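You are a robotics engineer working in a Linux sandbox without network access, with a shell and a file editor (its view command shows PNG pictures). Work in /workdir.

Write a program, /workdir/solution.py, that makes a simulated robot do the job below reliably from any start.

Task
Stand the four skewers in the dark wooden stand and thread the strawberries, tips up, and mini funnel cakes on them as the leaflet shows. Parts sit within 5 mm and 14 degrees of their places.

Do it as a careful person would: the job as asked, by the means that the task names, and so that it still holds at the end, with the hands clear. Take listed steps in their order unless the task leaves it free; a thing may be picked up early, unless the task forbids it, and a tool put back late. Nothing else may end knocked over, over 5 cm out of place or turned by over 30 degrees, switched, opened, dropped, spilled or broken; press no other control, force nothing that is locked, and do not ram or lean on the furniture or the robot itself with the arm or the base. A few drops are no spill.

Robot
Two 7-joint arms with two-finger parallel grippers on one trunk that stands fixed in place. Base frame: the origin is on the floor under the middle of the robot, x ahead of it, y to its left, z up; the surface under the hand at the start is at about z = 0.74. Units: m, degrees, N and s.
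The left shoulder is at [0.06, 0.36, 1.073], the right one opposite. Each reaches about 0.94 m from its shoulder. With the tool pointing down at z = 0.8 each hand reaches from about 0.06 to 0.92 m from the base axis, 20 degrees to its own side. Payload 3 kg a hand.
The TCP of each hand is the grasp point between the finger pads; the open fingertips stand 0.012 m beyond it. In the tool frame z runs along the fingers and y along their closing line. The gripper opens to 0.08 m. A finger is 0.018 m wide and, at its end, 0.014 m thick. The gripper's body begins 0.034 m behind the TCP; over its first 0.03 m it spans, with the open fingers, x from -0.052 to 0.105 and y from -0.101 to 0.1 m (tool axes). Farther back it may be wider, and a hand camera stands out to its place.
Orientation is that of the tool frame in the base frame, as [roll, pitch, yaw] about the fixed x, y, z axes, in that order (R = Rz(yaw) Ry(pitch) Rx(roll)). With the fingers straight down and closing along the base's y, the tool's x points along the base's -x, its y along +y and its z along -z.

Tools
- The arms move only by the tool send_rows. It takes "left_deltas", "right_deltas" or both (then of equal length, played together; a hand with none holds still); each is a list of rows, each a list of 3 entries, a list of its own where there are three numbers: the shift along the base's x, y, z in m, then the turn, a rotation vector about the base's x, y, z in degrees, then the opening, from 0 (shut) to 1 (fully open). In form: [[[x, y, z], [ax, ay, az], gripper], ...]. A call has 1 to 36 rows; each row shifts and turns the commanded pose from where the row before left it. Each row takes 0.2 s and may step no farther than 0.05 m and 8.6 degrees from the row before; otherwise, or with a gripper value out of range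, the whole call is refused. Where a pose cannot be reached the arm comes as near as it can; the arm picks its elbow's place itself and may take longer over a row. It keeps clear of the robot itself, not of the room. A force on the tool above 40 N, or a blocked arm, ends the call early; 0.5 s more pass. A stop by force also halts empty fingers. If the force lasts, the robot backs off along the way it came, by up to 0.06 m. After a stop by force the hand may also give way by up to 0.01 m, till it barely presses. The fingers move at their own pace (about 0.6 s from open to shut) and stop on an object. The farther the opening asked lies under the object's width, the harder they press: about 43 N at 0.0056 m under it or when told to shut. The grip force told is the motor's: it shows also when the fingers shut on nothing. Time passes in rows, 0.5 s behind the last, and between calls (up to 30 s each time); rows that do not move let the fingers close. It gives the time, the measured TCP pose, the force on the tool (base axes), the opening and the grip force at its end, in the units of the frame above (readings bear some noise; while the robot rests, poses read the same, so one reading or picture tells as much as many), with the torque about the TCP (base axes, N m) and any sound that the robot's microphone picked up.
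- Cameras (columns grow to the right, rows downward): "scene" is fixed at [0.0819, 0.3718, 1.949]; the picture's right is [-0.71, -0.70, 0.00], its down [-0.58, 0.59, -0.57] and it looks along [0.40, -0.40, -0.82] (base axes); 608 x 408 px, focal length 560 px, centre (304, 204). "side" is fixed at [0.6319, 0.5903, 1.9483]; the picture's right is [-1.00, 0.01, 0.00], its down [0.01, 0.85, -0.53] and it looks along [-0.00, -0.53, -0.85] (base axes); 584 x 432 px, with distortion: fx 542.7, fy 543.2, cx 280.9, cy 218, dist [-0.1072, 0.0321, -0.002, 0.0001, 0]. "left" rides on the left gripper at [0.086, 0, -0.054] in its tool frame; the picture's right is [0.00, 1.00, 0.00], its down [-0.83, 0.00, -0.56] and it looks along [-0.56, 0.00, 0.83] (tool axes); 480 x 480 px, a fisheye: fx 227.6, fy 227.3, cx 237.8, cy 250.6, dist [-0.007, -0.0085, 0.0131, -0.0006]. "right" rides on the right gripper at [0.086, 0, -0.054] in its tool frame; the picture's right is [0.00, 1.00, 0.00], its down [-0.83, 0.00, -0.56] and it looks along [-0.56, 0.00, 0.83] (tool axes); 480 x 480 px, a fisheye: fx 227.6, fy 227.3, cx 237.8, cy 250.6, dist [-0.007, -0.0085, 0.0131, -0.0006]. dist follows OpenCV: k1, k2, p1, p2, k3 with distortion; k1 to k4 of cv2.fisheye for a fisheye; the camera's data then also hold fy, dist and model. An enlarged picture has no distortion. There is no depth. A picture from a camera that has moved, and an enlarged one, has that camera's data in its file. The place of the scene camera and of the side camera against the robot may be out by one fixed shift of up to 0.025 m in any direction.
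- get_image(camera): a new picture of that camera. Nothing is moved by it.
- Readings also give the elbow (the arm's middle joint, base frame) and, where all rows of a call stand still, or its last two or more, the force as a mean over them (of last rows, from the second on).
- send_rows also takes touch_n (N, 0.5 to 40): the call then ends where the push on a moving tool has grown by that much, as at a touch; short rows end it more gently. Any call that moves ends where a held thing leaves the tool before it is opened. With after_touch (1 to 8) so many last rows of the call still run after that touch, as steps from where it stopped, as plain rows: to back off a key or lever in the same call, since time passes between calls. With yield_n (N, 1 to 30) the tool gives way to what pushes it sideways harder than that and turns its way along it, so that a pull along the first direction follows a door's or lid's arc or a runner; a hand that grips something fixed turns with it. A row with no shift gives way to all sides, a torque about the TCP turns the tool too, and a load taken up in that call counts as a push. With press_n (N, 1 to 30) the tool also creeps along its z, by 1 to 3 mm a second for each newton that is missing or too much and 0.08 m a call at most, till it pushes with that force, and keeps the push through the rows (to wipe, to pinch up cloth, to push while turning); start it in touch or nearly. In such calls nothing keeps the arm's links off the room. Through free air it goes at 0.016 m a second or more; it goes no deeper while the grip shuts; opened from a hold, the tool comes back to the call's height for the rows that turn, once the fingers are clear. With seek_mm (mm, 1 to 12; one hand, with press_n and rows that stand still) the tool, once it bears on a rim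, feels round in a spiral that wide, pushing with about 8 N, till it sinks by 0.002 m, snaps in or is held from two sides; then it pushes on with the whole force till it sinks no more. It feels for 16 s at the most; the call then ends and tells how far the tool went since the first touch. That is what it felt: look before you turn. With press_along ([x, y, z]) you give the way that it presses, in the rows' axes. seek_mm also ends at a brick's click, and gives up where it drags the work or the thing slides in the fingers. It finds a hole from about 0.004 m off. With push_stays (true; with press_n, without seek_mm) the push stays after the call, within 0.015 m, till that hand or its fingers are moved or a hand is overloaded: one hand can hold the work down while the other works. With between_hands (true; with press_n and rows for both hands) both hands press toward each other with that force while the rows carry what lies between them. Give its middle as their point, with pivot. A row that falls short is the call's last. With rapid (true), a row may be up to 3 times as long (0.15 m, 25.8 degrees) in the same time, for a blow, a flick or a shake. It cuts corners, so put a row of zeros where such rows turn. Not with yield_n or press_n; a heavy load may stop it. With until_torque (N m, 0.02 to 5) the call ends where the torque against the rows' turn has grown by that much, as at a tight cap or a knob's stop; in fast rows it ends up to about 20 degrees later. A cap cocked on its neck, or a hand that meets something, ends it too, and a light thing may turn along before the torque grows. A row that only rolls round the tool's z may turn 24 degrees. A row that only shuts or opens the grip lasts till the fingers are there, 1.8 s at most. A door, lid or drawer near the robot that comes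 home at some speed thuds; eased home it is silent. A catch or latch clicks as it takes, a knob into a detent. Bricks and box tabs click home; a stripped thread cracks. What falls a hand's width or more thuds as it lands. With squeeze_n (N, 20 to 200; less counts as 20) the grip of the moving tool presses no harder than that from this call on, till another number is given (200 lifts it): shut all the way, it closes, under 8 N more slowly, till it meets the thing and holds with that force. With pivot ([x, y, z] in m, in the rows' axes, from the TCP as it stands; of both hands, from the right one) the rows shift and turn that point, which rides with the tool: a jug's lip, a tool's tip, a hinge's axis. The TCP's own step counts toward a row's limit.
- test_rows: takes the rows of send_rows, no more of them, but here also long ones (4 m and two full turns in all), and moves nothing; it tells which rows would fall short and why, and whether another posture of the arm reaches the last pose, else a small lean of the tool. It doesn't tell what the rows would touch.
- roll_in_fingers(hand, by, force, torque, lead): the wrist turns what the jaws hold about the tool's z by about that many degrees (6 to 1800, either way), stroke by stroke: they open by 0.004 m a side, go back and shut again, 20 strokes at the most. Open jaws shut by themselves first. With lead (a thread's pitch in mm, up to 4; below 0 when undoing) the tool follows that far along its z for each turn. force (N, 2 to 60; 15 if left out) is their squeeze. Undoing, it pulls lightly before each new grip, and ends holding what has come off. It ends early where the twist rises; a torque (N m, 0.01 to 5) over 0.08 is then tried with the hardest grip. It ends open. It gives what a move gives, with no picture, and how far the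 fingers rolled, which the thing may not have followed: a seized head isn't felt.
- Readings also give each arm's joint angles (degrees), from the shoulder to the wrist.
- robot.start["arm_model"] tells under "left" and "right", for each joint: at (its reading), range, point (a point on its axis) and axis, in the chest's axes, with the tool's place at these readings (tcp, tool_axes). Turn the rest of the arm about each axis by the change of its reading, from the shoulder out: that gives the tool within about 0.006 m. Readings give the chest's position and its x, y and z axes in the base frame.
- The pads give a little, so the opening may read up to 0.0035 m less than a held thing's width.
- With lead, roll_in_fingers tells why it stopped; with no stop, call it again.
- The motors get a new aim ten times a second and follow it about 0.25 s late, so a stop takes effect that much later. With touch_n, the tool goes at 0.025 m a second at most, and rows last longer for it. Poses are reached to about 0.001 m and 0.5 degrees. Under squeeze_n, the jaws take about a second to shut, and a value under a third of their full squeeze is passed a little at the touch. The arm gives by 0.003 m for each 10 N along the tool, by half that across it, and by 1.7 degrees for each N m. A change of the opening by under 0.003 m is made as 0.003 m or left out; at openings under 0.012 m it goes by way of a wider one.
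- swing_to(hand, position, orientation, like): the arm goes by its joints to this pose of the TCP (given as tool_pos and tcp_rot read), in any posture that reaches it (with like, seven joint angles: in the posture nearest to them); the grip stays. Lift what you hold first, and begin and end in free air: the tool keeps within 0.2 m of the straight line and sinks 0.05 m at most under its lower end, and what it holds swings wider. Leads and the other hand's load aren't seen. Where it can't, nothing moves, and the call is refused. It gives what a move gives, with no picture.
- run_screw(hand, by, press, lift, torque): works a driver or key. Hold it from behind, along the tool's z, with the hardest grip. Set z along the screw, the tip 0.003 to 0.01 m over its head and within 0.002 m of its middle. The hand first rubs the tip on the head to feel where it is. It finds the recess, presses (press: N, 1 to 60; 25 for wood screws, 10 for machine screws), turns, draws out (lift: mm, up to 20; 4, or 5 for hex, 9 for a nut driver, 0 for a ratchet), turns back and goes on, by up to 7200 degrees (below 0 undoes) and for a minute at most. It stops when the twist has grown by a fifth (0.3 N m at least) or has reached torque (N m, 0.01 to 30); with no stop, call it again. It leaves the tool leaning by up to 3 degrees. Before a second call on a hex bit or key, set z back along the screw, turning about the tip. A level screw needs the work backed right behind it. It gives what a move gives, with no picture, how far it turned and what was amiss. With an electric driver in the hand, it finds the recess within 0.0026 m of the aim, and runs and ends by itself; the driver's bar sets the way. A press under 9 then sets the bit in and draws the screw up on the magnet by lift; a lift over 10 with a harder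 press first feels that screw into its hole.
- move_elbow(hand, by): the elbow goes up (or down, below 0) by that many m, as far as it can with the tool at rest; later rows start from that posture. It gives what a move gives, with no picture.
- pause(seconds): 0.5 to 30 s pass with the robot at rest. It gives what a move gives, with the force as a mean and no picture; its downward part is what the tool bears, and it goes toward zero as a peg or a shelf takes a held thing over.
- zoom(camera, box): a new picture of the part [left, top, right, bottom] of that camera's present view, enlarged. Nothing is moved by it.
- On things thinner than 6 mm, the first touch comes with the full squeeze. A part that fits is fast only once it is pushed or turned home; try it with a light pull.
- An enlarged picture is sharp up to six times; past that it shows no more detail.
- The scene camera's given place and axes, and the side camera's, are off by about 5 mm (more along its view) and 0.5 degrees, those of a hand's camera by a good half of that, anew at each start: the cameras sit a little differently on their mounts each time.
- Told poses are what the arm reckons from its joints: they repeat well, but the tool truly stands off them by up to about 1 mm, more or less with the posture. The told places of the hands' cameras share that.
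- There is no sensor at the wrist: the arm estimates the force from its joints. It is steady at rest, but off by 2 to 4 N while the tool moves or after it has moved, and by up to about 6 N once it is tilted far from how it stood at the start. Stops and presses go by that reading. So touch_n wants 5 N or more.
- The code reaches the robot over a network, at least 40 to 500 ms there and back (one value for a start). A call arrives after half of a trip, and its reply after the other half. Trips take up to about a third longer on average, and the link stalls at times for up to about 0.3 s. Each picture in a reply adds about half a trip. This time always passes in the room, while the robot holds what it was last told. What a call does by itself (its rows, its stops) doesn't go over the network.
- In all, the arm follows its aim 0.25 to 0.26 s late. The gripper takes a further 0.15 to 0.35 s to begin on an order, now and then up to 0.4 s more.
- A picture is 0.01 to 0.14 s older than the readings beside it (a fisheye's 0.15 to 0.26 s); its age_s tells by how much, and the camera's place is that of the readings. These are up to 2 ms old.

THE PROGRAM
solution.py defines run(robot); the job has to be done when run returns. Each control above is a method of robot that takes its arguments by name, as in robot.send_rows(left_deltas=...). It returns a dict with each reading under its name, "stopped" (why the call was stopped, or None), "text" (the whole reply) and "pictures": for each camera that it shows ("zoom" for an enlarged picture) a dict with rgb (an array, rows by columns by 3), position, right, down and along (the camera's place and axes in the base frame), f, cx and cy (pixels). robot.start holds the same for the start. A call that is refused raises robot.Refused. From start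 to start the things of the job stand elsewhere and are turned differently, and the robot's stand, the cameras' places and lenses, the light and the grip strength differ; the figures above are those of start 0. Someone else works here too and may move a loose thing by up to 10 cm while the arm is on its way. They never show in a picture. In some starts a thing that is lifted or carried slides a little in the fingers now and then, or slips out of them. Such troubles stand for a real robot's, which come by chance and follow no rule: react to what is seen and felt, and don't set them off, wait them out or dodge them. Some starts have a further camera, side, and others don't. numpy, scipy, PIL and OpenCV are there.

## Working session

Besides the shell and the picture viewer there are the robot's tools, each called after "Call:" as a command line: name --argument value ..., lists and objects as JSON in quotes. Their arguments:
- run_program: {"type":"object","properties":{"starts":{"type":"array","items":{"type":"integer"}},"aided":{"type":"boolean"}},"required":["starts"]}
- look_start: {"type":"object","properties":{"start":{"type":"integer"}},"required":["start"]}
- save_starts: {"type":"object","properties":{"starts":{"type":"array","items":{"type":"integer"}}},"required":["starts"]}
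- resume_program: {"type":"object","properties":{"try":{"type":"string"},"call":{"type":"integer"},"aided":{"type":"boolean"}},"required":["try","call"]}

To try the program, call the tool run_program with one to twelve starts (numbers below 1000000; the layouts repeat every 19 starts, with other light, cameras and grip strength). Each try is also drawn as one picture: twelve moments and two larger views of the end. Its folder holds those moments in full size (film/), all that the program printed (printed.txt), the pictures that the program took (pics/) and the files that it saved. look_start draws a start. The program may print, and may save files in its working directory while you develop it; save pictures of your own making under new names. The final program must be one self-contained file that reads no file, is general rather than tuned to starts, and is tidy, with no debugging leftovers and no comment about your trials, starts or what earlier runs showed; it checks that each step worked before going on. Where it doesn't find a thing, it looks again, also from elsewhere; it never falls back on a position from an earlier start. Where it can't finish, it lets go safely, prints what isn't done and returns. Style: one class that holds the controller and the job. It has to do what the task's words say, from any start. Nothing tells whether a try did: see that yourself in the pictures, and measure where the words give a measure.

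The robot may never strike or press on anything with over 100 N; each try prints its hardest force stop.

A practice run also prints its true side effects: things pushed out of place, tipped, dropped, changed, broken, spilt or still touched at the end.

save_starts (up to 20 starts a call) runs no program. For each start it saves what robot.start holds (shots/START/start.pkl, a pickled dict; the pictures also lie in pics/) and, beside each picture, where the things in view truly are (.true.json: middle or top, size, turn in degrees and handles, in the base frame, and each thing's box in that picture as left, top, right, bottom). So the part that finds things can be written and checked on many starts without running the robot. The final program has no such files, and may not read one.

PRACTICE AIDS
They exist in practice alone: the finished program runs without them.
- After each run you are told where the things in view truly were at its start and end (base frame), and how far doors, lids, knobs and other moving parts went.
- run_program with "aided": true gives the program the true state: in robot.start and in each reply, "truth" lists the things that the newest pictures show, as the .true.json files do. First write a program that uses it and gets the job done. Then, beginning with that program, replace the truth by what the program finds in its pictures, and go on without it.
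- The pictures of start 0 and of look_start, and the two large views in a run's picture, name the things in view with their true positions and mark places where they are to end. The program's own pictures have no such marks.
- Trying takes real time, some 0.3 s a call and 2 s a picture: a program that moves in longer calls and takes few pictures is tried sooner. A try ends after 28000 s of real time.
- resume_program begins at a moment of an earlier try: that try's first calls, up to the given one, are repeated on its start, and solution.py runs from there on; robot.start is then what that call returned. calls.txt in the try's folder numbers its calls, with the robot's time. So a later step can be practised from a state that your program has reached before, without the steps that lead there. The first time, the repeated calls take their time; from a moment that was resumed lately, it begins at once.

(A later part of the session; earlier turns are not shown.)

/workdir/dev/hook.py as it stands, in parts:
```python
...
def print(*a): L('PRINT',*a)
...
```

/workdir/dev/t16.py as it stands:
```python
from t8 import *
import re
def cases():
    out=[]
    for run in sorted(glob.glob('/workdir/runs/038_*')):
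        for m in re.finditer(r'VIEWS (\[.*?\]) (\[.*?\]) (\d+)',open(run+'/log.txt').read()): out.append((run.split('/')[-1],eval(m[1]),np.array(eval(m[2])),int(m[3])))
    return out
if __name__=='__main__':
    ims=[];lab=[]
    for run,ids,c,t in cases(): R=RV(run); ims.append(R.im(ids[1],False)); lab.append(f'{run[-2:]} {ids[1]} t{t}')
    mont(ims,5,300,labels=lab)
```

```bash
cd /workdir; for r in runs/039*; do echo "## $r"; grep -E "PRINT|HARD|CRASH|MOVEFAIL|DROPPED|hand_over|lying fit|  plan|  confirm|set_down" $r/log.txt | cut -c1-170 | awk '{k=$0; sub(/^ *[0-9.]+ /,"",k); if(k!=p) print; p=k}' | head -32; done
```

```text
## runs/039_start0
  33.6   plan right (0.104, 0, 0) [599.8 -74.8 855.8] yaw 95 lean [-0.1 -0. ] c0.0 -> stand [738.  -65.5 866. ] yaw 70 lean [-0.  0.] c0.0 j [ -4. -33.  -8. 149.  -4.  64
  62.1 DROPPED at [632.6 -83.  957.1]
  65.8 PRINT Setback: the skewer is not seen between the fingers
  78.2 PRINT Setback: no skewer is seen at place 1
 123.1   plan right (0.104, 0, 0) [ 599.9 -144.4  855.2] yaw 90 lean [0.4 0.4] c0.0 -> stand [738.  -65.5 866. ] yaw 70 lean [-0.  0.] c0.0 j [ 25.   4. -15. 130.   2.  4
 160.4   confirm OK
 168.8   plan right (0.104, 0, 0) [ 600.2 -214.2  855. ] yaw 87 lean [0.3 0.3] c0.0 -> stand [ 738.  -140.5  866. ] yaw 60 lean [-0.  0.] c0.0 j [ 33.   3. -30. 132.   2.
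 204.2   confirm OK
 211.4   plan right (0.104, 0, 0) [ 600.2 -284.3  854.9] yaw 79 lean [0.4 0.2] c0.0 -> stand [ 738.  -215.5  866. ] yaw 60 lean [-0.  0.] c0.0 j [ 37.   4. -42. 131.   4.
 237.1 DROPPED at [ 716.1 -206.   955. ]
 240.3 PRINT Setback: the skewer is not seen between the fingers
 252.8 PRINT Setback: no skewer is seen at place 3
 302.4     lying fit [89, 91, 93] skewer[ 707.4 -181.6  814.7] ax[-16.2  48.1 -26.6] g1.000 m0.59  err[-1.3  1.8  0.1] tilt 118
 302.4   plan left (0.03, -16, 18) [ 691.6 -150.4  816.1] yaw 23 lean [-20.1 -24.4] c8.9 -> spot tilt 90 [611.2 137.3 785. ] yaw -105 lean [0. 0.] c0.4 j [  7. -38. -34. 
 324.7 set_down 
 346.8     lying fit [98, 100, 102] skewer[584.1 144.7 768.5] ax[ 55.1 -14.5  -6.1] g1.000 m0.63  err[-0.4 -0.   0.4] tilt 97
 346.8   plan left (0.064, -95, 4) [645.7 128.5 765.6] yaw -15 lean [0.3 1.1] c1.4 -> stand HANDOVER j [ 36.  28.  -7. 102.   4.  51.  28.]
 362.8 hand_over 
 410.6   confirm OK
 418.3     lying fit [113, 115, 117] skewer[628.8 -84.9 768.9] ax[44.5 35.5 -6.9] g1.000 m0.49  err[-1.   0.9 -1.1] tilt 97
 418.3   plan left (0.03, -8, 18) [652.2 -63.  782.9] yaw -51 lean [-10.6   0.4] c7.4 -> spot tilt 90 [611.2 137.3 785. ] yaw -105 lean [0. 0.] c0.4 j [-48. -33.  16. 148
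 443.3 set_down 
 468.6     lying fit [122, 124, 126] skewer[584.6 146.  768.2] ax[ 55.1 -14.6  -6.2] g1.000 m0.57  err[0.  0.2 0. ] tilt 97
 468.6   plan left (0.054, -95, 4) [636.6 132.3 766.3] yaw -15 lean [0.3 1.2] c1.4 -> stand HANDOVER j [-15.  38.  54. 104. -36.  56.  54.]
 483.7 hand_over 
 538.9   confirm OK
## runs/039_start2
  26.1   plan right (0.104, 0, 0) [550.8  25.1 856.4] yaw 59 lean [ 0.1 -0.4] c0.0 -> stand [692.   32.5 866. ] yaw 80 lean [0. 0.] c0.0 j [ -2. -33.  -9. 149.  -6.  64. 
  60.7   confirm OK
  65.7   plan right (0.104, 0, 0) [550.8 -44.6 856.2] yaw 61 lean [ 0.3 -0.1] c0.0 -> stand [692.  -42.5 866. ] yaw 70 lean [0. 0.] c0.0 j [ 24.   1.  -2. 134.  -0.  45. 
  94.8   confirm OK
 100.0   plan right (0.104, 0, 0) [ 551.2 -113.8  856.7] yaw 90 lean [-0.1 -0.2] c0.0 -> stand [ 692.  -117.5  866. ] yaw 70 lean [-0.  0.] c0.0 j [ 25.  -2. -10. 137.  -
 120.2 DROPPED at [ 666.1 -118.2  955.2]
 123.2 PRINT Setback: the skewer is not seen between the fingers
 132.9 PRINT Setback: no skewer is seen at place 3
 168.8   plan right (0.104, 0, 0) [ 551.1 -184.2  855.3] yaw 51 lean [ 0.3 -0.2] c0.0 -> stand [ 692.  -117.5  866. ] yaw 70 lean [0. 0.] c0.0 j [ 34.  -4. -28. 140.  -3.
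 197.8   confirm OK
 202.8     lying fit [80, 82, 84] skewer[ 714.8 -254.9  777.5] ax[  2.1  55.9 -12.3] g1.000 m0.28  err[ 28.2 -71.4 -64.6] tilt 0
 202.8 PRINT Setback: the skewer is not clearly where it was seen
 209.8 PRINT Setback: no skewer is seen at place 4
 243.5     lying fit [98, 100, 102] skewer[574.7 -66.7 754.3] ax[51.6  9.3 23.2] g1.000 m0.45  err[ 1.1  1.  -0. ] tilt 66
 243.5   plan left (0.054, -80, 2) [622.7 -57.6 778. ] yaw 6 lean [-11.3 -15.6] c3.2 -> stand HANDOVER j [  4. -38. -31. 148. -20.  67. -14.]
 266.2 hand_over 
 293.0 DROPPED at [ 595.6 -110.9  958.2]
 300.6 PRINT Setback: the skewer is not seen between the fingers
 310.3 PRINT Setback: no skewer is seen at place 4
 346.9     lying fit [122, 124, 126] skewer[593.7 -90.1 768.1] ax[  6.3 -56.7  -5.5] g1.000 m0.59  err[ 0.9  0.7 -0.3] tilt 97
 346.9   plan left (0.084, -95, 8) [ 602.9 -173.2  768. ] yaw -84 lean [0.5 0.1] c5.3 -> spot tilt 95 [582.6  86.7 770.8] yaw -75 lean [0. 0.] c0.3 j [-35. -32.   4. 148.
 366.1 set_down 
 382.4     lying fit [131, 133, 135] skewer[563.7 166.6 770.6] ax[ 14.  -55.2  -6.6] g1.000 m0.61  err[ 0.9 -1.   1. ] tilt 97
 382.4   plan left (0.054, -95, 2) [576.9 114.5 766.4] yaw -76 lean [1.6 0.4] c0.7 -> stand HANDOVER j [ -2.   5.  20. 136.  -2.  40.  20.]
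 397.1 hand_over 
 441.6   confirm OK
## runs/039_start26
  32.7   plan left (0.104, 0, 0) [600.4 -44.4 855.7] yaw -120 lean [ 0.6 -0.3] c0.0 -> stand [740.   32.5 866. ] yaw -70 lean [0. 0.] c0.0 j [ 34.  41.  16.  75. -12.  66
  55.4 DROPPED at [644.6 -24.6 955.8]
  59.5 PRINT Setback: the skewer is not seen between the fingers
  70.9 PRINT Setback: no skewer is seen at place 1
 109.9   plan left (0.104, 0, 0) [ 600.3 -113.8  856.2] yaw -79 lean [-0.   0.1] c0.0 -> stand [740.   32.5 866. ] yaw -70 lean [0. 0.] c0.0 j [ 35.  47.  19.  66. -14.  
 142.5   confirm OK
 153.8   plan right (0.104, 0, 0) [ 600.  -185.   855.2] yaw 43 lean [ 0.1 -0.1] c0.0 -> stand [740.  -42.5 866. ] yaw 70 lean [0. 0.] c0.0 j [ 23.  13.   5. 117.  -2.  5
 185.5   confirm OK
 191.5     lying fit [67, 69, 71] skewer[ 753.3 -107.2  813. ] ax[-43.7  31.4 -19.7] g1.000 m0.37  err[ 27.9 -20.1  12.2] tilt 70
 191.5   plan left (0.03, 48, 18) [719.2 -99.2 813.9] yaw -117 lean [ 30.8 -40.8] c7.8 -> spot tilt 90 [673.3 180.8 785. ] yaw -15 lean [0. 0.] c0.3 j [-19. -32. -11. 148
 213.4 PRINT Setback: the fingers did not get the skewer
 229.8 PRINT Setback: no skewer is seen at place 3
 269.7     lying fit [86, 88, 90] skewer[782.5 -92.  779.7] ax[-54.   19.2   0.7] g1.000 m0.18  err[ 45.4 -18.8   2.5] tilt 70
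 269.7 PRINT Setback: the skewer is not clearly where it was seen
 277.8 PRINT Setback: no skewer is seen at place 3
 318.9   plan right (0.104, 0, 0) [599.8  25.4 855.3] yaw 59 lean [ 0.1 -0.1] c0.0 -> stand [ 740.  -117.5  866. ] yaw 60 lean [0. 0.] c0.0 j [50. 34. -9. 84.  6. 62. 40.
 354.2   confirm OK
 360.2     lying fit [117, 119, 121] skewer[ 767.8 -266.1  735.9] ax[-3.1 53.8 19.5] g1.000 m0.19  err[ 24.3 -86.2 -69.6] tilt 0
 360.2 PRINT Setback: the skewer is not clearly where it was seen
 368.4 PRINT Setback: no skewer is seen at place 4
 408.0 PRINT Setback: the skewer is not clearly where it was seen
 415.1 PRINT Setback: no skewer is seen at place 4
 454.0     lying fit [153, 155, 157] skewer[624.4 -14.8 754.6] ax[ 43.6 -31.4  19.9] g1.000 m0.65  err[-0.4  0.  -0.5] tilt 70
 454.0   plan left (0.054, -85, 0) [665.5 -44.4 773.4] yaw -34 lean [ -3.2 -16.5] c3.3 -> stand HANDOVER j [ -3. -35. -25. 148. -15.  66. -18.]
 475.5 hand_over 
 504.0 DROPPED at [ 693.3 -170.1  960. ]
 511.6 PRINT Setback: the skewer is not seen between the fingers
 528.0 PRINT Setback: no skewer is seen at place 4
 568.6     lying fit [177, 179, 181] skewer[ 613.7 -177.4  767.4] ax[  3.6 -56.8  -7. ] g1.000 m0.70  err[ 0.9  0.2 -2.7] tilt 97
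 568.6   plan left (0.054, -110, 8) [ 617.  -229.1  768.6] yaw -86 lean [-13.   -0.8] c4.0 -> stand HANDOVER j [-60. -36.  27. 148.  16.  66. -45.]
 589.6 hand_over 
 637.8   confirm OK
## runs/039_start28
  27.8   plan left (0.104, 0, 0) [549.8 -74.8 855.3] yaw -59 lean [-0.2 -0.1] c0.0 -> stand [692.  -67.5 866. ] yaw -80 lean [-0.  0.] c0.0 j [44. 38.  8. 79. -6. 64. 53.
  59.7   confirm OK
  64.9   plan right (0.104, 0, 0) [ 550.3 -144.9  853.5] yaw 54 lean [-0.1  0.3] c0.0 -> stand [ 692.  -142.5  866. ] yaw 60 lean [-0.  0.] c0.0 j [ -5. -33.  -7. 149.  -
  89.1 DROPPED at [ 637.9 -140.9  975.4]
  92.2 PRINT Setback: the skewer is not seen between the fingers
 102.3 PRINT Setback: no skewer is seen at place 2
 139.8   plan right (0.104, 0, 0) [ 550.8 -215.3  855.8] yaw 46 lean [-0.1 -0.3] c0.0 -> stand [ 692.  -142.5  866. ] yaw 60 lean [-0.  0.] c0.0 j [ 17.  -5. -14. 141.  -
 154.3 PRINT Setback: the hole is not seen clearly
 158.8 PRINT Stopped the right hand could not be cleared
## runs/039_start3
  27.7   plan left (0.104, 0, 0) [549.1  74.9 855.6] yaw -52 lean [0.1 0.1] c0.0 -> stand [690.   82.5 866. ] yaw -70 lean [0. 0.] c0.0 j [ 11.   0.  11. 134.   0.  45.  
  58.8   confirm OK
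  63.7   plan left (0.104, 0, 0) [548.9   4.9 856.1] yaw -68 lean [0.  0.1] c0.0 -> stand [690.    7.5 866. ] yaw -70 lean [0. 0.] c0.0 j [ 33.  24.  13. 101.  -6.  55.  
  82.8 DROPPED at [677.9  32.4 957.4]
  85.7 PRINT Setback: the skewer is not seen between the fingers
  95.8 PRINT Setback: no skewer is seen at place 2
 128.9   plan left (0.104, 0, 0) [549.4 -65.9 855.3] yaw -77 lean [0.5 0.1] c0.0 -> stand [690.    7.5 866. ] yaw -70 lean [0. 0.] c0.0 j [ 36.  37.  17.  81. -11.  63.  
 158.7   confirm OK
 163.8   plan right (0.104, 0, 0) [ 548.7 -135.2  855.3] yaw 34 lean [ 0.5 -0.7] c0.0 -> stand [690.  -67.5 866. ] yaw 70 lean [0. 0.] c0.0 j [  6. -34. -17. 149. -10.  6
 188.9 DROPPED at [666.2 -61.4 957.1]
 191.8 PRINT Setback: the skewer is not seen between the fingers
 201.7 PRINT Setback: no skewer is seen at place 3
 239.0     lying fit [89, 91, 93] skewer[675.2 -85.5 805. ] ax[  7.6 -55.8 -10.3] g1.000 m0.55  err[ 0.9  1.1 -0.9] tilt 99
 239.0   plan left (0.054, -110, 6) [ 682.2 -137.2  801.2] yaw -82 lean [-9.5 -1.3] c3.2 -> stand HANDOVER j [ -2. -36. -26. 148. -16.  66. -17.]
 258.5 hand_over 
 305.8   confirm OK
 310.6   plan right (0.104, 0, 0) [620.3  41.2 855.3] yaw 24 lean [0.1 0.1] c0.3 -> stand [ 690.  -142.5  866. ] yaw 60 lean [-0.  0.] c0.0 j [ 28.  40.  20.  77. -14.  6
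 319.1 PRINT Setback: the fingers did not get the skewer
 327.8 PRINT Setback: no skewer is seen at place 4
 364.0 PRINT Setback: the skewer is not clearly where it was seen
 369.6 PRINT Setback: no skewer is seen at place 4
 405.7     lying fit [141, 143, 145] skewer[ 649.3 -198.9  781.7] ax[-2.4 57.1  4.6] g1.000 m0.40  err[-43.5 -65.2 -41. ] tilt 0
 405.7   plan left (0.084, 90, 8) [ 643.9 -116.   796.2] yaw -88 lean [  5.1 -13.8] c4.7 -> spot tilt 95 [690.1 229.3 770.7] yaw -150 lean [-2.5  4.3] c0.6 j [-36. -32.  
 418.2 PRINT Setback: the skewer has moved
 432.3 PRINT Setback: no skewer is seen at place 4
 467.4     lying fit [160, 162, 164] skewer[642.6  30.9 761.3] ax[-49.   28.6   8.2] g1.000 m0.68  err[ 0.2  0.9 -0.3] tilt 82
 467.4   plan left (0.064, -80, 0) [587.9  62.9 770.4] yaw -210 lean [-0.9 -1.5] c3.8 -> stand HANDOVER j [-35. -32.   4. 148.   2.  64. -33.]
 490.6 hand_over 
 531.3   confirm OK
## runs/039_start30
  31.0   plan left (0.104, 0, 0) [549.6 -74.9 855.6] yaw -59 lean [-0.3 -0.4] c0.0 -> stand [688.  -65.5 866. ] yaw -80 lean [-0.  0.] c0.0 j [40. 38. 14. 79. -9. 64. 55.
  51.8 DROPPED at [670.8 -84.9 957.1]
  54.8 PRINT Setback: the skewer is not seen between the fingers
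  66.0 PRINT Setback: no skewer is seen at place 1
 105.3   plan left (0.104, 0, 0) [ 549.8 -144.9  855.3] yaw -74 lean [-0.2 -0.1] c0.0 -> stand [690.  -65.5 866. ] yaw -80 lean [-0.  0.] c0.0 j [ 33.  18.   8. 110.  -3.
 138.4   confirm OK
 150.0   plan right (0.104, 0, 0) [ 549.8 -214.5  855. ] yaw 91 lean [0.6 0.1] c0.0 -> stand [ 690.  -140.5  866. ] yaw 60 lean [0. 0.] c0.0 j [ 19.   4.   9. 129.  -1.  
 171.9 DROPPED at [ 618.1 -191.9  957.4]
 175.3 PRINT Setback: the skewer is not seen between the fingers
 186.1 PRINT Setback: no skewer is seen at place 2
 231.6   plan right (0.104, 0, 0) [ 549.5 -284.2  854.9] yaw 62 lean [ 0.6 -0.3] c0.0 -> stand [ 690.  -140.5  866. ] yaw 60 lean [0. 0.] c0.0 j [ 15.  -5. -20. 140.  -2.
 266.8   confirm OK
 272.9     lying fit [89, 91, 93] skewer[ 612.7 -188.5  768.8] ax[-22.1 -52.3  -7.6] g1.000 m0.56  err[ 0.2  1.2 -2. ] tilt 97
 272.9   plan right (0.074, 95, 8) [ 584.  -256.4  767. ] yaw 67 lean [ 2.4 -1. ] c3.8 -> spot tilt 95 [396.    2.  759.6] yaw 90 lean [0. 0.] c1.3 j [ 42.  12. -20. 126.
 289.0 set_down 
 307.1     lying fit [98, 100, 102] skewer[393.5  74.6 757.2] ax[  1.  -56.6  -9. ] g1.000 m0.54  err[ 0.6  2.4 -3.2] tilt 97
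 307.1   plan left (0.054, -95, 6) [394.4  20.9 754.7] yaw -89 lean [4.  0.1] c2.2 -> stand HANDOVER j [  5. -38. -32. 148. -21.  67. -13.]
 327.5 hand_over 
 380.6   confirm OK
 387.1     lying fit [113, 115, 117] skewer[ 785.1 -338.7  765.3] ax[-57.2  -1.1  -2.6] g1.000 m0.22  err[  29.2 -122.9  -65.7] tilt 0
 387.1 PRINT Setback: the skewer is not clearly where it was seen
 394.9 PRINT Setback: no skewer is seen at place 4
 436.8     lying fit [131, 133, 135] skewer[664.2 -62.6 813.6] ax[-16.   48.3 -26.3] g1.000 m0.57  err[-0.2  1.1 -0.7] tilt 118
 436.8   plan left (0.074, 95, 2) [643.3   0.5 781.4] yaw -72 lean [-21.2  -7. ] c1.3 -> spot tilt 95 [ 414.3 -167.9  753.6] yaw -15 lean [0. 0.] c1.4 j [-13. -33. -16. 1
 459.4 set_down 
 475.1     lying fit [140, 142, 144] skewer[ 484.7 -189.8  755.5] ax[-54.8  15.4  -6.8] g1.000 m0.61  err[ 0.6 -0.1 -2.3] tilt 97
 475.1   plan left (0.064, -95, 6) [ 423.4 -172.6  753.9] yaw -196 lean [-0.5 -1.7] c2.3 -> stand HANDOVER j [ 83.  11. -30. 129.   8.  42.  47.]
 493.6 hand_over 
 538.5   confirm OK
## runs/039_start4
  38.6   plan left (0.104, 0, 0) [599.5  24.8 856.2] yaw -52 lean [-0.1 -0.2] c0.0 -> stand [740.   32.5 866. ] yaw -70 lean [-0.  0.] c0.0 j [ 13.  10.  12. 121.  -3.  4
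  62.1 DROPPED at [715.5  31.2 955.8]
  65.6 PRINT Setback: the skewer is not seen between the fingers
  79.0 PRINT Setback: no skewer is seen at place 1
 127.2   plan left (0.104, -10, 0) [599.9 -45.1 855.6] yaw -78 lean [-9.9 -2. ] c0.5 -> stand [740.   32.5 866. ] yaw -60 lean [-8.7 -5. ] c1.2 j [ 33.  41.  17.  75. -12
 169.0   confirm OK
 179.2   plan right (0.104, 30, 0) [ 599.7 -115.1  855.7] yaw 92 lean [-30.2  -1.2] c1.4 -> stand [740.  -42.5 866. ] yaw -60 lean [26. 15.] c1.1 j [  1. -33. -12. 149.  
 212.1 DROPPED at [635.2 -96.9 956.7]
 220.4 PRINT Setback: the skewer is not seen between the fingers
 234.7 PRINT Setback: no skewer is seen at place 2
 283.6   plan right (0.104, -10, 0) [ 599.7 -185.   855.6] yaw 39 lean [ 6.2 -8. ] c0.5 -> stand [740.  -42.5 866. ] yaw 60 lean [ 8.7 -5. ] c0.5 j [ 14.   3.  -8. 131.  
 354.2   confirm OK
 363.1     lying fit [89, 91, 93] skewer[ 669.3 -107.2  768.5] ax[-50.1 -27.   -6.8] g1.000 m0.59  err[-0.4 -0.3 -1.3] tilt 97
 363.1   plan left (0.03, 0, 19) [ 641.1 -122.4  783.8] yaw -62 lean [ 3.2 -6. ] c9.2 -> spot tilt 90 [674.  171.2 786. ] yaw -30 lean [0. 0.] c0.3 j [ -8. -34. -20. 148.
 389.7 set_down 
 410.6     lying fit [98, 100, 102] skewer[686.9 194.4 767. ] ax[-28.9 -49.2  -5.1] g1.000 m0.66  err[-0.5 -1.3 -0.9] tilt 97
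 410.6   plan left (0.054, -95, 4) [659.6 148.  766.2] yaw -120 lean [ 0.1 -0. ] c1.4 -> stand HANDOVER j [ 26.  25.   4. 106.  -2.  50.  32.]
 429.5 hand_over 
 493.9   confirm OK
 502.7     lying fit [113, 115, 117] skewer[ 770.8 -266.6  735.6] ax[-1.4 54.1 18.7] g1.000 m0.19  err[ 29.2 -87.2 -70.9] tilt 0
 502.7 PRINT Setback: the skewer is not clearly where it was seen
 513.2 PRINT Setback: no skewer is seen at place 4
 559.9 PRINT Setback: the skewer is not clearly where it was seen
 568.5 PRINT Setback: no skewer is seen at place 4
 616.8     lying fit [149, 151, 153] skewer[ 577.2 -258.9  765.6] ax[  1.1 -56.8  -7.4] g1.000 m0.32  err[-161.5 -207.3  -70.9] tilt 0
 616.8 PRINT Setback: the skewer is not clearly where it was seen
 627.8 PRINT Setback: no skewer is seen at place 4
 677.4 PRINT Setback: the skewer is not clearly where it was seen
 685.6 PRINT Setback: no skewer is seen at place 4
 733.3     lying fit [185, 187, 189] skewer[727.1   7.8 802.4] ax[ 29.7 -48.5  -7.2] g1.000 m0.69  err[ 0.3 -1.   0.2] tilt 99
 733.3 PRINT Setback: there is no free way to take the skewer
 745.3 PRINT Setback: no skewer is seen at place 4
## runs/039_start5
  27.9   plan right (0.104, 0, 0) [550.9 -24.7 855.3] yaw 66 lean [ 0.4 -0.2] c0.0 -> stand [692.  -17.5 866. ] yaw 70 lean [0. 0.] c0.0 j [ -3. -33.  -9. 149.  -5.  64. 
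  52.4 DROPPED at [626.8 -27.8 956.2]
  55.5 PRINT Setback: the skewer is not seen between the fingers
  65.9 PRINT Setback: no skewer is seen at place 1
  99.4   plan right (0.104, 0, 0) [550.8 -94.8 855.6] yaw 74 lean [ 0.9 -0.3] c0.0 -> stand [692.  -17.5 866. ] yaw 70 lean [0. 0.] c0.0 j [  8. -34. -19. 149. -12.  65. 
 137.0   confirm OK
 142.2   plan right (0.104, 0, 0) [ 551.  -164.8  855.9] yaw 41 lean [ 0.2 -0.3] c0.0 -> stand [692.  -92.5 866. ] yaw 70 lean [0. 0.] c0.0 j [ 37.  -4. -28. 139.  -3.  4
 160.8 DROPPED at [ 632.5 -148.7  956.9]
 163.9 PRINT Setback: the skewer is not seen between the fingers
 174.4 PRINT Setback: no skewer is seen at place 2
 212.8   plan right (0.104, 0, 0) [ 551.2 -235.1  855.6] yaw 58 lean [ 0.3 -0.2] c0.0 -> stand [692.  -92.5 866. ] yaw 70 lean [0. 0.] c0.0 j [ 52.  -7. -51. 140.  -8.  4
 243.2   confirm OK
 254.5     lying fit [89, 91, 93] skewer[ 632.6 -141.3  769.6] ax[  3.3 -56.5  -8.7] g1.000 m0.52  err[ 2.4  0.6 -2.4] tilt 97
 254.5   plan left (0.03, 32, 18) [ 624.9 -173.7  780.2] yaw -179 lean [  9.7 -31.6] c8.8 -> spot tilt 90 [651.2 191.3 785. ] yaw -105 lean [0. 0.] c0.4 j [ 10. -40. -37.
 277.3 set_down 
 296.3     lying fit [98, 100, 102] skewer[627.4 201.5 768.7] ax[ 54.9 -15.1  -6.2] g1.000 m0.49  err[0.7 1.2 0.6] tilt 97
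 296.3   plan left (0.064, -95, 4) [688.9 184.7 765.8] yaw -15 lean [0.3 1.1] c1.4 -> stand HANDOVER j [ 48.  29. -25. 103.  15.  51.  16.]
 310.2 hand_over 
 354.1   confirm OK
 359.6     lying fit [113, 115, 117] skewer[ 719.3 -317.2  735.6] ax[-2.5 54.5 17.4] g1.000 m0.18  err[ 26.4 -86.4 -72.4] tilt 0
 359.6 PRINT Setback: the skewer is not clearly where it was seen
 366.8 PRINT Setback: no skewer is seen at place 4
 409.4     lying fit [131, 133, 135] skewer[550.2 -57.5 768.8] ax[ 37.4 -42.9  -6.7] g1.000 m0.55  err[1.3 0.  0.1] tilt 97
 409.4   plan left (0.064, -95, 6) [ 592.1 -105.6  767.3] yaw -49 lean [1.3 1.1] c3.1 -> stand HANDOVER j [-24. -32.  -6. 148.  -4.  64. -28.]
 429.1 hand_over 
 479.0   confirm OK
## runs/039_start6
  34.3   plan left (0.104, 0, 0) [550.9  24.7 856.2] yaw -52 lean [-0.2 -0.4] c0.0 -> stand [692.   32.5 866. ] yaw -70 lean [-0.  0.] c0.0 j [ 14.   4.  13. 130.  -1.  4
  72.8   confirm OK
  80.2   plan left (0.104, 0, 0) [550.9 -45.2 856.3] yaw -63 lean [-0.3 -0.1] c0.0 -> stand [692.  -42.5 866. ] yaw -80 lean [-0.  0.] c0.0 j [ 24.   9.   9. 123.  -2.  4
 119.3   confirm OK
 126.4   plan right (0.104, 0, 0) [ 551.1 -115.1  855.7] yaw 102 lean [-0.3 -0.3] c0.0 -> stand [ 692.  -117.5  866. ] yaw 70 lean [-0.  0.] c0.0 j [ -3. -33.  -8. 149.  
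 155.9 DROPPED at [634.4 -98.5 956. ]
 159.6 PRINT Setback: the skewer is not seen between the fingers
 171.8 PRINT Setback: no skewer is seen at place 3
 215.0 PRINT Setback: the skewer is not clearly where it was seen
 222.7 PRINT Setback: no skewer is seen at place 3
 268.9   plan right (0.104, 0, 0) [ 550.6 -184.4  855.9] yaw 42 lean [ 0.1 -0.1] c0.0 -> stand [ 692.  -117.5  866. ] yaw 70 lean [0. 0.] c0.0 j [ 40.  -5. -33. 140.  -4.
 303.6   confirm OK
 310.8     lying fit [98, 100, 102] skewer[ 713.  -251.   744.9] ax[-1.7 53.7 20. ] g1.000 m0.22  err[ 85.1 -21.2   5.9] tilt 97
 310.8 PRINT Setback: the skewer is not clearly where it was seen
 319.8 PRINT Setback: no skewer is seen at place 4
 366.1 PRINT Setback: the skewer is not clearly where it was seen
 379.6 PRINT Setback: no skewer is seen at place 4
 422.6     lying fit [134, 136, 138] skewer[ 632.1 -103.   770.3] ax[ -4.3 -56.6  -7.8] g1.000 m0.67  err[ 1.1 -0.2 -0.7] tilt 97
 422.6   plan left (0.03, -8, 18) [ 627.2 -134.8  783.8] yaw -5 lean [ 7.2 -8.6] c7.6 -> spot tilt 90 [626. 184. 785.] yaw 0 lean [0. 0.] c0.3 j [-24. -32.  -6. 148.  -3.
 444.4 set_down 
 462.7     lying fit [143, 145, 147] skewer[625.4 212.1 766.6] ax[  0.2 -57.   -5.8] g1.000 m0.74  err[ 1.6 -0.6 -1.1] tilt 97
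 462.7   plan left (0.064, -95, 6) [625.6 148.3 766.1] yaw -90 lean [0.8 0. ] c2.1 -> stand HANDOVER j [ -3.  28.  36. 109. -20.  50.  43.]
 481.9 hand_over 
 511.4 DROPPED at [ 687.8 -206.3  958.4]
 524.6 PRINT Setback: the skewer is not seen between the fingers
 537.2 PRINT Setback: no skewer is seen at place 4
 583.8 PRINT Setback: the skewer is not clearly where it was seen
 590.6 PRINT Setback: no skewer is seen at place 4
 635.2 PRINT Setback: the skewer is not clearly where it was seen
 642.3 PRINT Setback: no skewer is seen at place 4
 685.6 PRINT Setback: the skewer is not clearly where it was seen
 692.9 PRINT Setback: no skewer is seen at place 4
## runs/039_start8
  27.3   plan right (0.104, 0, 0) [ 550.8 -124.6  856.8] yaw 52 lean [-0.1 -0.2] c0.0 -> stand [ 692.  -117.5  866. ] yaw 70 lean [-0.  0.] c0.0 j [ -4. -33.  -8. 149.  -
  63.9   confirm OK
  69.3   plan right (0.104, 0, 0) [ 551.5 -194.8  855.1] yaw 40 lean [ 0.1 -0.4] c0.0 -> stand [ 692.  -192.5  866. ] yaw 60 lean [0. 0.] c0.0 j [ 24.   6.   5. 127.  -1.
 100.9   confirm OK
 106.2   plan right (0.104, 0, 0) [ 551.6 -264.8  855.1] yaw 36 lean [ 0.2 -0.4] c0.0 -> stand [ 692.  -267.5  866. ] yaw 50 lean [0. 0.] c0.0 j [ 22.   1.   1. 133.  -0.
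 124.3 DROPPED at [ 664.1 -280.3  955.5]
 127.1 PRINT Setback: the skewer is not seen between the fingers
 136.6 PRINT Setback: no skewer is seen at place 3
 173.4   plan right (0.104, 0, 0) [ 551.2 -334.7  855.3] yaw 18 lean [ 0.2 -0.6] c0.0 -> stand [ 692.  -267.5  866. ] yaw 50 lean [0. 0.] c0.0 j [ 14.  -3. -26. 138.  -2.
 203.8   confirm OK
 209.0 PRINT Setback: the skewer is not clearly where it was seen
 214.4 PRINT Setback: no skewer is seen at place 4
 252.3     lying fit [98, 100, 102] skewer[ 776.3 -386.2  762. ] ax[-57.2  -0.6   2.8] g1.000 m0.23  err[  20.4 -118.9  -62.7] tilt 0
 252.3 PRINT Setback: the skewer is not clearly where it was seen
 259.2 PRINT Setback: no skewer is seen at place 4
 294.8     lying fit [116, 118, 120] skewer[ 650.  -404.6  781.6] ax[-0.8 57.3  1.6] g1.000 m0.38  err[80.1 26.4 21.4] tilt 97
 294.8 PRINT Setback: the skewer is not clearly where it was seen
 305.4 PRINT Setback: no skewer is seen at place 4
 349.9     lying fit [134, 136, 138] skewer[ 579.7 -299.2  768.1] ax[ -7.4 -56.4  -7. ] g1.000 m0.54  err[ 2.1  0.8 -1.9] tilt 97
 349.9   plan right (0.084, 95, 8) [ 568.8 -382.2  765.9] yaw 83 lean [ 2.  -0.3] c3.1 -> spot tilt 95 [703.3 -14.7 770.7] yaw 45 lean [0. 0.] c1.1 j [  2.   5.   9. 136.
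 365.4 set_down 
 383.3     lying fit [143, 145, 147] skewer[756.2  48.4 768.8] ax[-37.8 -42.4  -7.5] g1.000 m0.62  err[ 2.7  0.6 -1.9] tilt 97
 383.3   plan left (0.054, -95, 4) [720.5   8.3 765.7] yaw -132 lean [ 1.9 -1.7] c1.8 -> stand HANDOVER j [-31. -32.   0. 148.   0.  64. -31.]
 403.8 hand_over 
 430.4 DROPPED at [ 657.5 -284.8  959.1]
 443.0 PRINT Setback: the skewer is not seen between the fingers
 457.0 PRINT Setback: no skewer is seen at place 4
 491.9     lying fit [167, 169, 171] skewer[ 604.4 -280.8  766.6] ax[-20.   53.5  -4.8] g1.000 m0.45  err[ 1.4  0.8 -0.9] tilt 97
 491.9   plan right (0.064, -95, 8) [ 582.1 -221.1  769.3] yaw 110 lean [0.2 0.1] c5.3 -> spot tilt 95 [424.   70.  760.5] yaw 0 lean [0. 0.] c1.6 j [ 17.  12.   9. 125. 
 507.9 set_down 
 526.2     lying fit [176, 178, 180] skewer[359.9  76.  757.3] ax[56.9 -2.1 -6.1] g1.000 m0.48  err[2.5 0.6 0.3] tilt 97
 526.2   plan left (0.054, -95, 2) [413.6  74.  753.6] yaw -2 lean [0.  1.1] c0.9 -> stand HANDOVER j [-24. -32.  -6. 148.  -3.  63. -28.]
```

```bash
cd /workdir
for r in runs/039*; do echo "## $r"; grep -E "  survey" $r/log.txt | python3 -c "
import sys,re
for l in sys.stdin:
    print(l[:7],' '.join(re.findall(r'[sL]\d+,-?\d+:[\d.]+',l)))
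" | head -9; done; sed -n '/139.8/,$p' runs/039_start28/log.txt | cut -c1-220 | tail -22
```

```text
## runs/039_start0
  24.4  s598,-144:0.67 s598,-214:0.61 s598,-284:0.57 s596,-74:0.45 s798,-502:0.26
  99.5  s598,-144:0.63 s598,-284:0.55 s596,-212:0.39 L686,-40:0.27 s800,-502:0.24
 278.0  L710,-136:0.28 L684,-42:0.27 s798,-500:0.20
## runs/039_start2
  19.5  s552,-114:0.84 s552,-184:0.72 s550,26:0.59 s550,-44:0.48 s738,-430:0.13
 151.0  s552,-184:0.85 L686,-60:0.19 L718,-198:0.16
 226.6  L686,-60:0.23 L622,-64:0.14
 330.1  L602,-156:0.30 s746,-32:0.11
## runs/039_start26
  22.8  s598,-114:0.76 s598,-184:0.71 s598,-44:0.38 s596,26:0.30 L768,-200:0.14
  94.0  s598,-114:0.74 s598,-184:0.67 s596,26:0.28 L682,-48:0.25 L708,-106:0.16
 250.6  s596,26:0.27 L684,-50:0.25 L740,-74:0.16
 297.9  s598,26:0.75 L682,-50:0.28 L764,-202:0.15
 387.5  L684,-50:0.25 s798,-360:0.14
 435.0  L680,-50:0.28 L764,-202:0.15
 548.3  L616,-244:0.23 s794,-364:0.19
## runs/039_start28
  20.8  s550,-144:0.85 s550,-74:0.84 s550,-286:0.77 s550,-214:0.61 s746,-498:0.14
 121.2  s550,-286:0.81 s550,-214:0.60 L652,-152:0.29 L728,-162:0.19
## runs/039_start3
  20.2  s548,76:0.86 s550,-64:0.64 s548,6:0.49 s550,-134:0.41 s742,-278:0.20
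 115.6  s550,-64:0.56 s550,-134:0.40 L594,62:0.22 s740,-276:0.15
 220.0  L710,-152:0.24 s616,38:0.24 s742,-364:0.14
 345.4  L590,64:0.23 s742,-278:0.15
 387.6  L590,62:0.30 L656,-150:0.14
 450.3  L594,60:0.23 s738,-374:0.19
## runs/039_start30
  23.2  s550,-282:0.89 s548,-142:0.78 s548,-74:0.70 s548,-212:0.51
  89.7  s550,-282:0.93 s548,-142:0.92 s548,-212:0.72 L662,-14:0.16 L714,-298:0.15
 208.9  s550,-282:1.15 L588,-248:0.25 L714,-298:0.16 L662,-12:0.16
 418.0  L662,-12:0.19 L714,-302:0.16
## runs/039_start4
  27.8  s598,-114:0.57 s598,-184:0.57 s596,24:0.53 s598,-46:0.41 s788,-358:0.15
 107.0  s598,-116:0.66 s598,-186:0.66 s598,-44:0.51 s726,-20:0.18 L768,-202:0.16
 259.0  s598,-184:0.70 L618,-136:0.29 s722,20:0.29 L768,-202:0.15
 538.2  s732,-26:0.30 s788,-356:0.15
 591.3  L794,-46:0.16 L578,-342:0.14
 652.0  s786,-360:0.33 s720,18:0.23
 709.6  L796,-48:0.22 s728,-28:0.19
 769.4  s736,-24:0.28 L812,-32:0.15
 828.6  s730,-26:0.27 s786,-92:0.14
## runs/039_start5
  20.7  s550,-94:0.97 s550,-24:0.90 s552,-236:0.87 s550,-164:0.74 s760,-338:0.10
  84.3  s550,-94:1.26 s552,-236:0.91 s550,-164:0.72 L596,-108:0.27 L716,-252:0.17
 193.6  s552,-234:0.89 L636,-208:0.29 L596,-108:0.25 L716,-252:0.18
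 391.7  L596,-108:0.28 L698,-48:0.12
## runs/039_start6
  25.1  s550,-184:1.04 s550,-114:0.88 s550,-46:0.60 s550,26:0.50 s740,-304:0.19
 194.2  s550,-184:1.10 s622,-126:0.36 s740,-304:0.24
 245.8  s550,-184:0.97 L626,-168:0.29 L712,-202:0.14
 342.4  s622,-126:0.38 s740,-304:0.19
 401.1  L626,-168:0.29 s742,-300:0.13
 562.5  s738,-306:0.21 s746,-228:0.19
 613.6  s746,-230:0.21 s744,-306:0.12
 664.3  s704,-222:0.14 s738,-300:0.16
 716.0  s746,-218:0.20 s740,-304:0.18
## runs/039_start8
  20.7  s550,-124:0.70 s552,-194:0.66 s550,-264:0.63 s552,-336:0.54 s752,-532:0.17
 153.5  s552,-334:1.03 s750,-532:0.15 L696,-90:0.11
 232.9  L572,-366:0.24 L728,-388:0.11
 276.8  L572,-364:0.27 L656,-350:0.16
 325.2  L574,-362:0.19 s746,-132:0.13
 475.0  L584,-220:0.27 L562,-160:0.13
 154.3   held 63 skewer[  0.3  -0.  104.5] ax[ -0.9   0.  -57.3] g0.985 m0.82 first 0.82 d [-0.2  0.   0.2] gf 23.2 w 0.0059  err[ 1.1  0.5 -1. ] tilt 0
 154.3     fit [63] hole[ 690.8 -137.8  786. ] ax[ 0.   0.  57.3] g0.913 m0.23 moved [-1.2  4.7  0. ] 
 154.3 PRINT Setback: the hole is not seen clearly
 154.3 empty 
 154.3 stand_skewer 
 155.8   held 64 skewer[  0.4   0.  104.6] ax[ -1.2  -0.  -57.3] g0.985 m0.82 first 0.82 d [-0.3  0.   0.2] gf 23.1 w 0.0059  err[ 1.6  0.9 -0.4] tilt 1
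 155.8     fit [64] hole[ 691.3 -141.1  786. ] ax[-0.   0.  57.3] g1.005 m0.22 moved [-0.7  1.4  0. ] 
 155.8 PRINT Setback: the hole is not seen clearly
 155.8 empty 
 155.8 stand_skewer 
 157.3   held 65 skewer[  0.6  -0.  104.7] ax[ -1.6   0.  -57.3] g0.985 m0.83 first 0.83 d [-0.2 -0.   0.1] gf 22.8 w 0.0059  err[ 1.5  1.  -0.6] tilt 1
 157.3     fit [65] hole[ 691.3 -141.   786. ] ax[-0.   0.  57.3] g1.005 m0.24 moved [-0.7  1.5  0. ] 
 157.3 PRINT Setback: the hole is not seen clearly
 157.3 empty 
 157.3 stand_skewer 
 158.8   held 66 skewer[  0.6   0.1 104.7] ax[ -1.8  -0.  -57.3] g0.985 m0.85 first 0.85 d [-0.2  0.   0. ] gf 23.0 w 0.0059  err[ 1.4  1.4 -0.4] tilt 1
 158.8     fit [66] hole[ 690.1 -140.9  786. ] ax[-0.   0.  57.3] g1.007 m0.23 moved [-1.9  1.6  0. ] 
 158.8 PRINT Setback: the hole is not seen clearly
 158.8 PRINT Stopped the right hand could not be cleared
 158.8    ! send_rows stopped in row 17 (right hand): the force on the tool changed by as much as was asked; the commanded pose now lies on the row's line, as far along as the tool got []
 163.1 let_go 
 170.0 end real 248.88961148262024
```

```bash
cd /workdir; cat dev/t17.py; cat dev/t8.py; cat dev/rv.py
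```

```text
from t16 import *
def slid(image,by):
    return cv2.warpAffine(image,np.float32([[1,0,-by[1]/CELL],[0,1,-by[0]/CELL]]),image.shape[1::-1])
def line_mean(image,way,length):
    n=int(length/CELL/2)+1; spots=np.moveaxis(np.mgrid[-n:n+1,-n:n+1],0,2)
    kernel=np.clip(1-np.abs(spots@[-way[1],way[0]]),0,1)*(np.abs(spots@way)<length/CELL/2)
    return cv2.filter2D(image,-1,np.float32(kernel/kernel.sum()))
def sticks(views,cap=0.1,off=0.006,mode=0):
    top=overhead(views,BOARD+0.009); wood=(top[...,2]>0.2)&(top[...,1]<0.6)
    ways=[turn([0,0,y])[:2,:2] for y in range(0,180,4)]; S=[]
    for w in ways:
        c=line_mean(np.ascontiguousarray(top[...,[0,2]]),w[:,0],0.012)
        l,r=c-slid(c,off*w[:,1]),c-slid(c,-off*w[:,1])
        ridge=np.clip(np.minimum(l,r).max(2),0,cap)/cap*wood
        if mode==0: S.append(line_mean(ridge,w[:,0],0.11))
        else:
            m=line_mean(ridge,w[:,0],0.11); S.append(m-0.5*np.maximum(*(slid(line_mean(ridge,w[:,0],0.04),k*0.1*w[:,0]) for k in (-1,1))))
    S=np.array(S); return S.max(0),S.argmax(0)*4
def setup(run):
    R=RV(run); S=surveys(R); j=job([R.v(i) for i in S[0]]); V=[R.v(i) for i in S[1]]
    T=[eval(l.split('TRUE')[1]) for l in open(f'/workdir/runs/{run}/log.txt') if 'TRUE' in l]
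    if not T: T=[x for x in R.K[47]['truth'] if 'skewer' in x['name']]
    for i in range(4):
        if any(np.linalg.norm(x['centre'][:2]-j.holes[i,:2])<0.01 for x in T): j.stacks[i].append(j.next_on('skewer',i))
    return R,j,j.without_stacks(V),T
RUNS=sorted({c[0] for c in cases()})+['036_start60']
if __name__=='__main__':
  for run in RUNS:
    R,j,V,T=setup(run); depth=(GRID-j.board.middle)@j.board.axes[:,0]
    for kw in (dict(),dict(cap=0.06),dict(cap=0.15,off=0.007),dict(mode=1)):
        t0=time.time(); sc,hd=sticks(V,**kw); sc*=depth<j.board.half[0]-0.005
        out=''
        for p,v in peaks(sc,0.1,0.06)[:5]:
            d=[np.linalg.norm(p-x['centre'][:2]) for x in T]; x=T[np.argmin(d)]
            out+=' %.2f'%v+(('*%.0f'%(min(d)*1000) if x['tilt']>10 else 'S') if min(d)<0.06 else '(%.0f,%.0f,%d)'%(*(p-j.holes.mean(0)[:2])*1000,hd[cells(p)]))
        print(run[-2:],out,'%.1fs'%(time.time()-t0))
from rv import *
exec(compile(open('/workdir/src/c_job.py').read(),'c_job','exec'))
st=pickle.load(open('/workdir/shots/0/start.pkl','rb'))
def job(V):
    j=SkewerJob(Record(start=st)); j.board=find_board(V); j.holes=find_holes(V,j.board)
    row=unit(j.holes[0]-j.holes[3])[:2]; j.stand=Record(middle=j.holes.mean(0)[:2],half=[0.042,0.152],axes=np.array([[row[1],-row[0]],row]).T)
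    return j
if __name__=='__main__':
  for s in STARTS[:5]:
    d=DS(s); V=d.views('sur_'); j=job(V); t0=time.time(); j.take_stock(V)
    print(s,'%.1fs'%(time.time()-t0),' '.join('%s%.2f/%.0f'%(t.kind[0],t.match,1000*min(np.linalg.norm(t.at[:2]-x['centre'][:2]) for x in d.T if t.kind in x['name'])) for t in j.loose))
def surveys(R):
    ids=[i for i,k in R.K.items() if k['tag']=='survey' and np.abs(k['args'][1]).max()>0 and k['pic']['f']<300]
    out=[]
    for i in ids:
        if out and len(out[-1])<6 and i-out[-1][-1]<8: out[-1].append(i)
        else: out.append([i])
    return out
def hmap(j,box=None,name='/workdir/tmp/a.png',V=None):
    h=j.heights(); im=cv2.applyColorMap(np.uint8(np.clip((h-0.735)/0.12,0,1)*255),cv2.COLORMAP_TURBO)[::-1,::-1]
    if V is not None:
        top=overhead(V,BOARD); l=top[...,0]; r=np.exp(l+top[...,1]*2/3+top[...,2]/3); g=r/np.exp(top[...,1]); b=g/np.exp(top[...,2])
        im=np.vstack([im,np.uint8(np.clip(np.dstack([b,g,r]),0,255))[::-1,::-1]])
    cv2.imwrite(name,cv2.resize(im,None,fx=1.6,fy=1.6))
# load views of a run: from rv import *; R=RV('010_start3'); R.v(id); R.show([ids])
import sys; sys.path.insert(0,'/workdir/dev')
from hx import *
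np.set_printoptions(precision=1,suppress=True,linewidth=200)
def P(d): t=part(d['kind'],d['at'],d['axis'],d['girth']); t.match=d['match']; return t
class RV:
    def __init__(s,run): s.run=run; s.K={k['id']:k for k in pickle.load(open(f'/workdir/runs/{run}/views.pkl','rb'))}
    def v(s,i):
        k=s.K[i]; p=dict(k['pic']); p['rgb']=cv2.imdecode(p['rgb'],1); v=make_view(p,*k['args']); v.id=i; v.k=k; return v
    def im(s,i,fits=True):
        v=s.v(i); im=draw(v,[])[::-1,::-1].copy()
        for g,r,a,k,ids in (v.k['fits'] if fits else []):
            for t,c in ((P(g),(255,0,255)),(P(r),(0,255,255))):
                for B in bodies(t,k.get('shape')): cv2.polylines(im,[(cv2.convexHull(project(v,B).astype(np.float32))*16).astype(np.int32)],True,c,1,cv2.LINE_AA,4)
        return im[::-1,::-1]
    def lab(s,i): k=s.K[i]; return f"{s.run[-7:]} {i} {k['tag']} "+' '.join('%.2f'%f[1]['match'] for f in k['fits'][-3:])
if __name__=='__main__':
    ims=[];lab=[];W=300;N=4;fits=True
    for a in sys.argv[1:]:
        if 'start' in a: R=RV(a)
        elif a[0]=='W': W=int(a[1:])
        elif a[0]=='N': N=int(a[1:])
        elif a=='raw': fits=False
        else:
            r=[int(x) for x in a.split('-')]
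            for i in range(r[0],r[-1]+1): ims.append(R.im(i,fits)); lab.append(R.lab(i))
    mont(ims,N,W,labels=lab)
```

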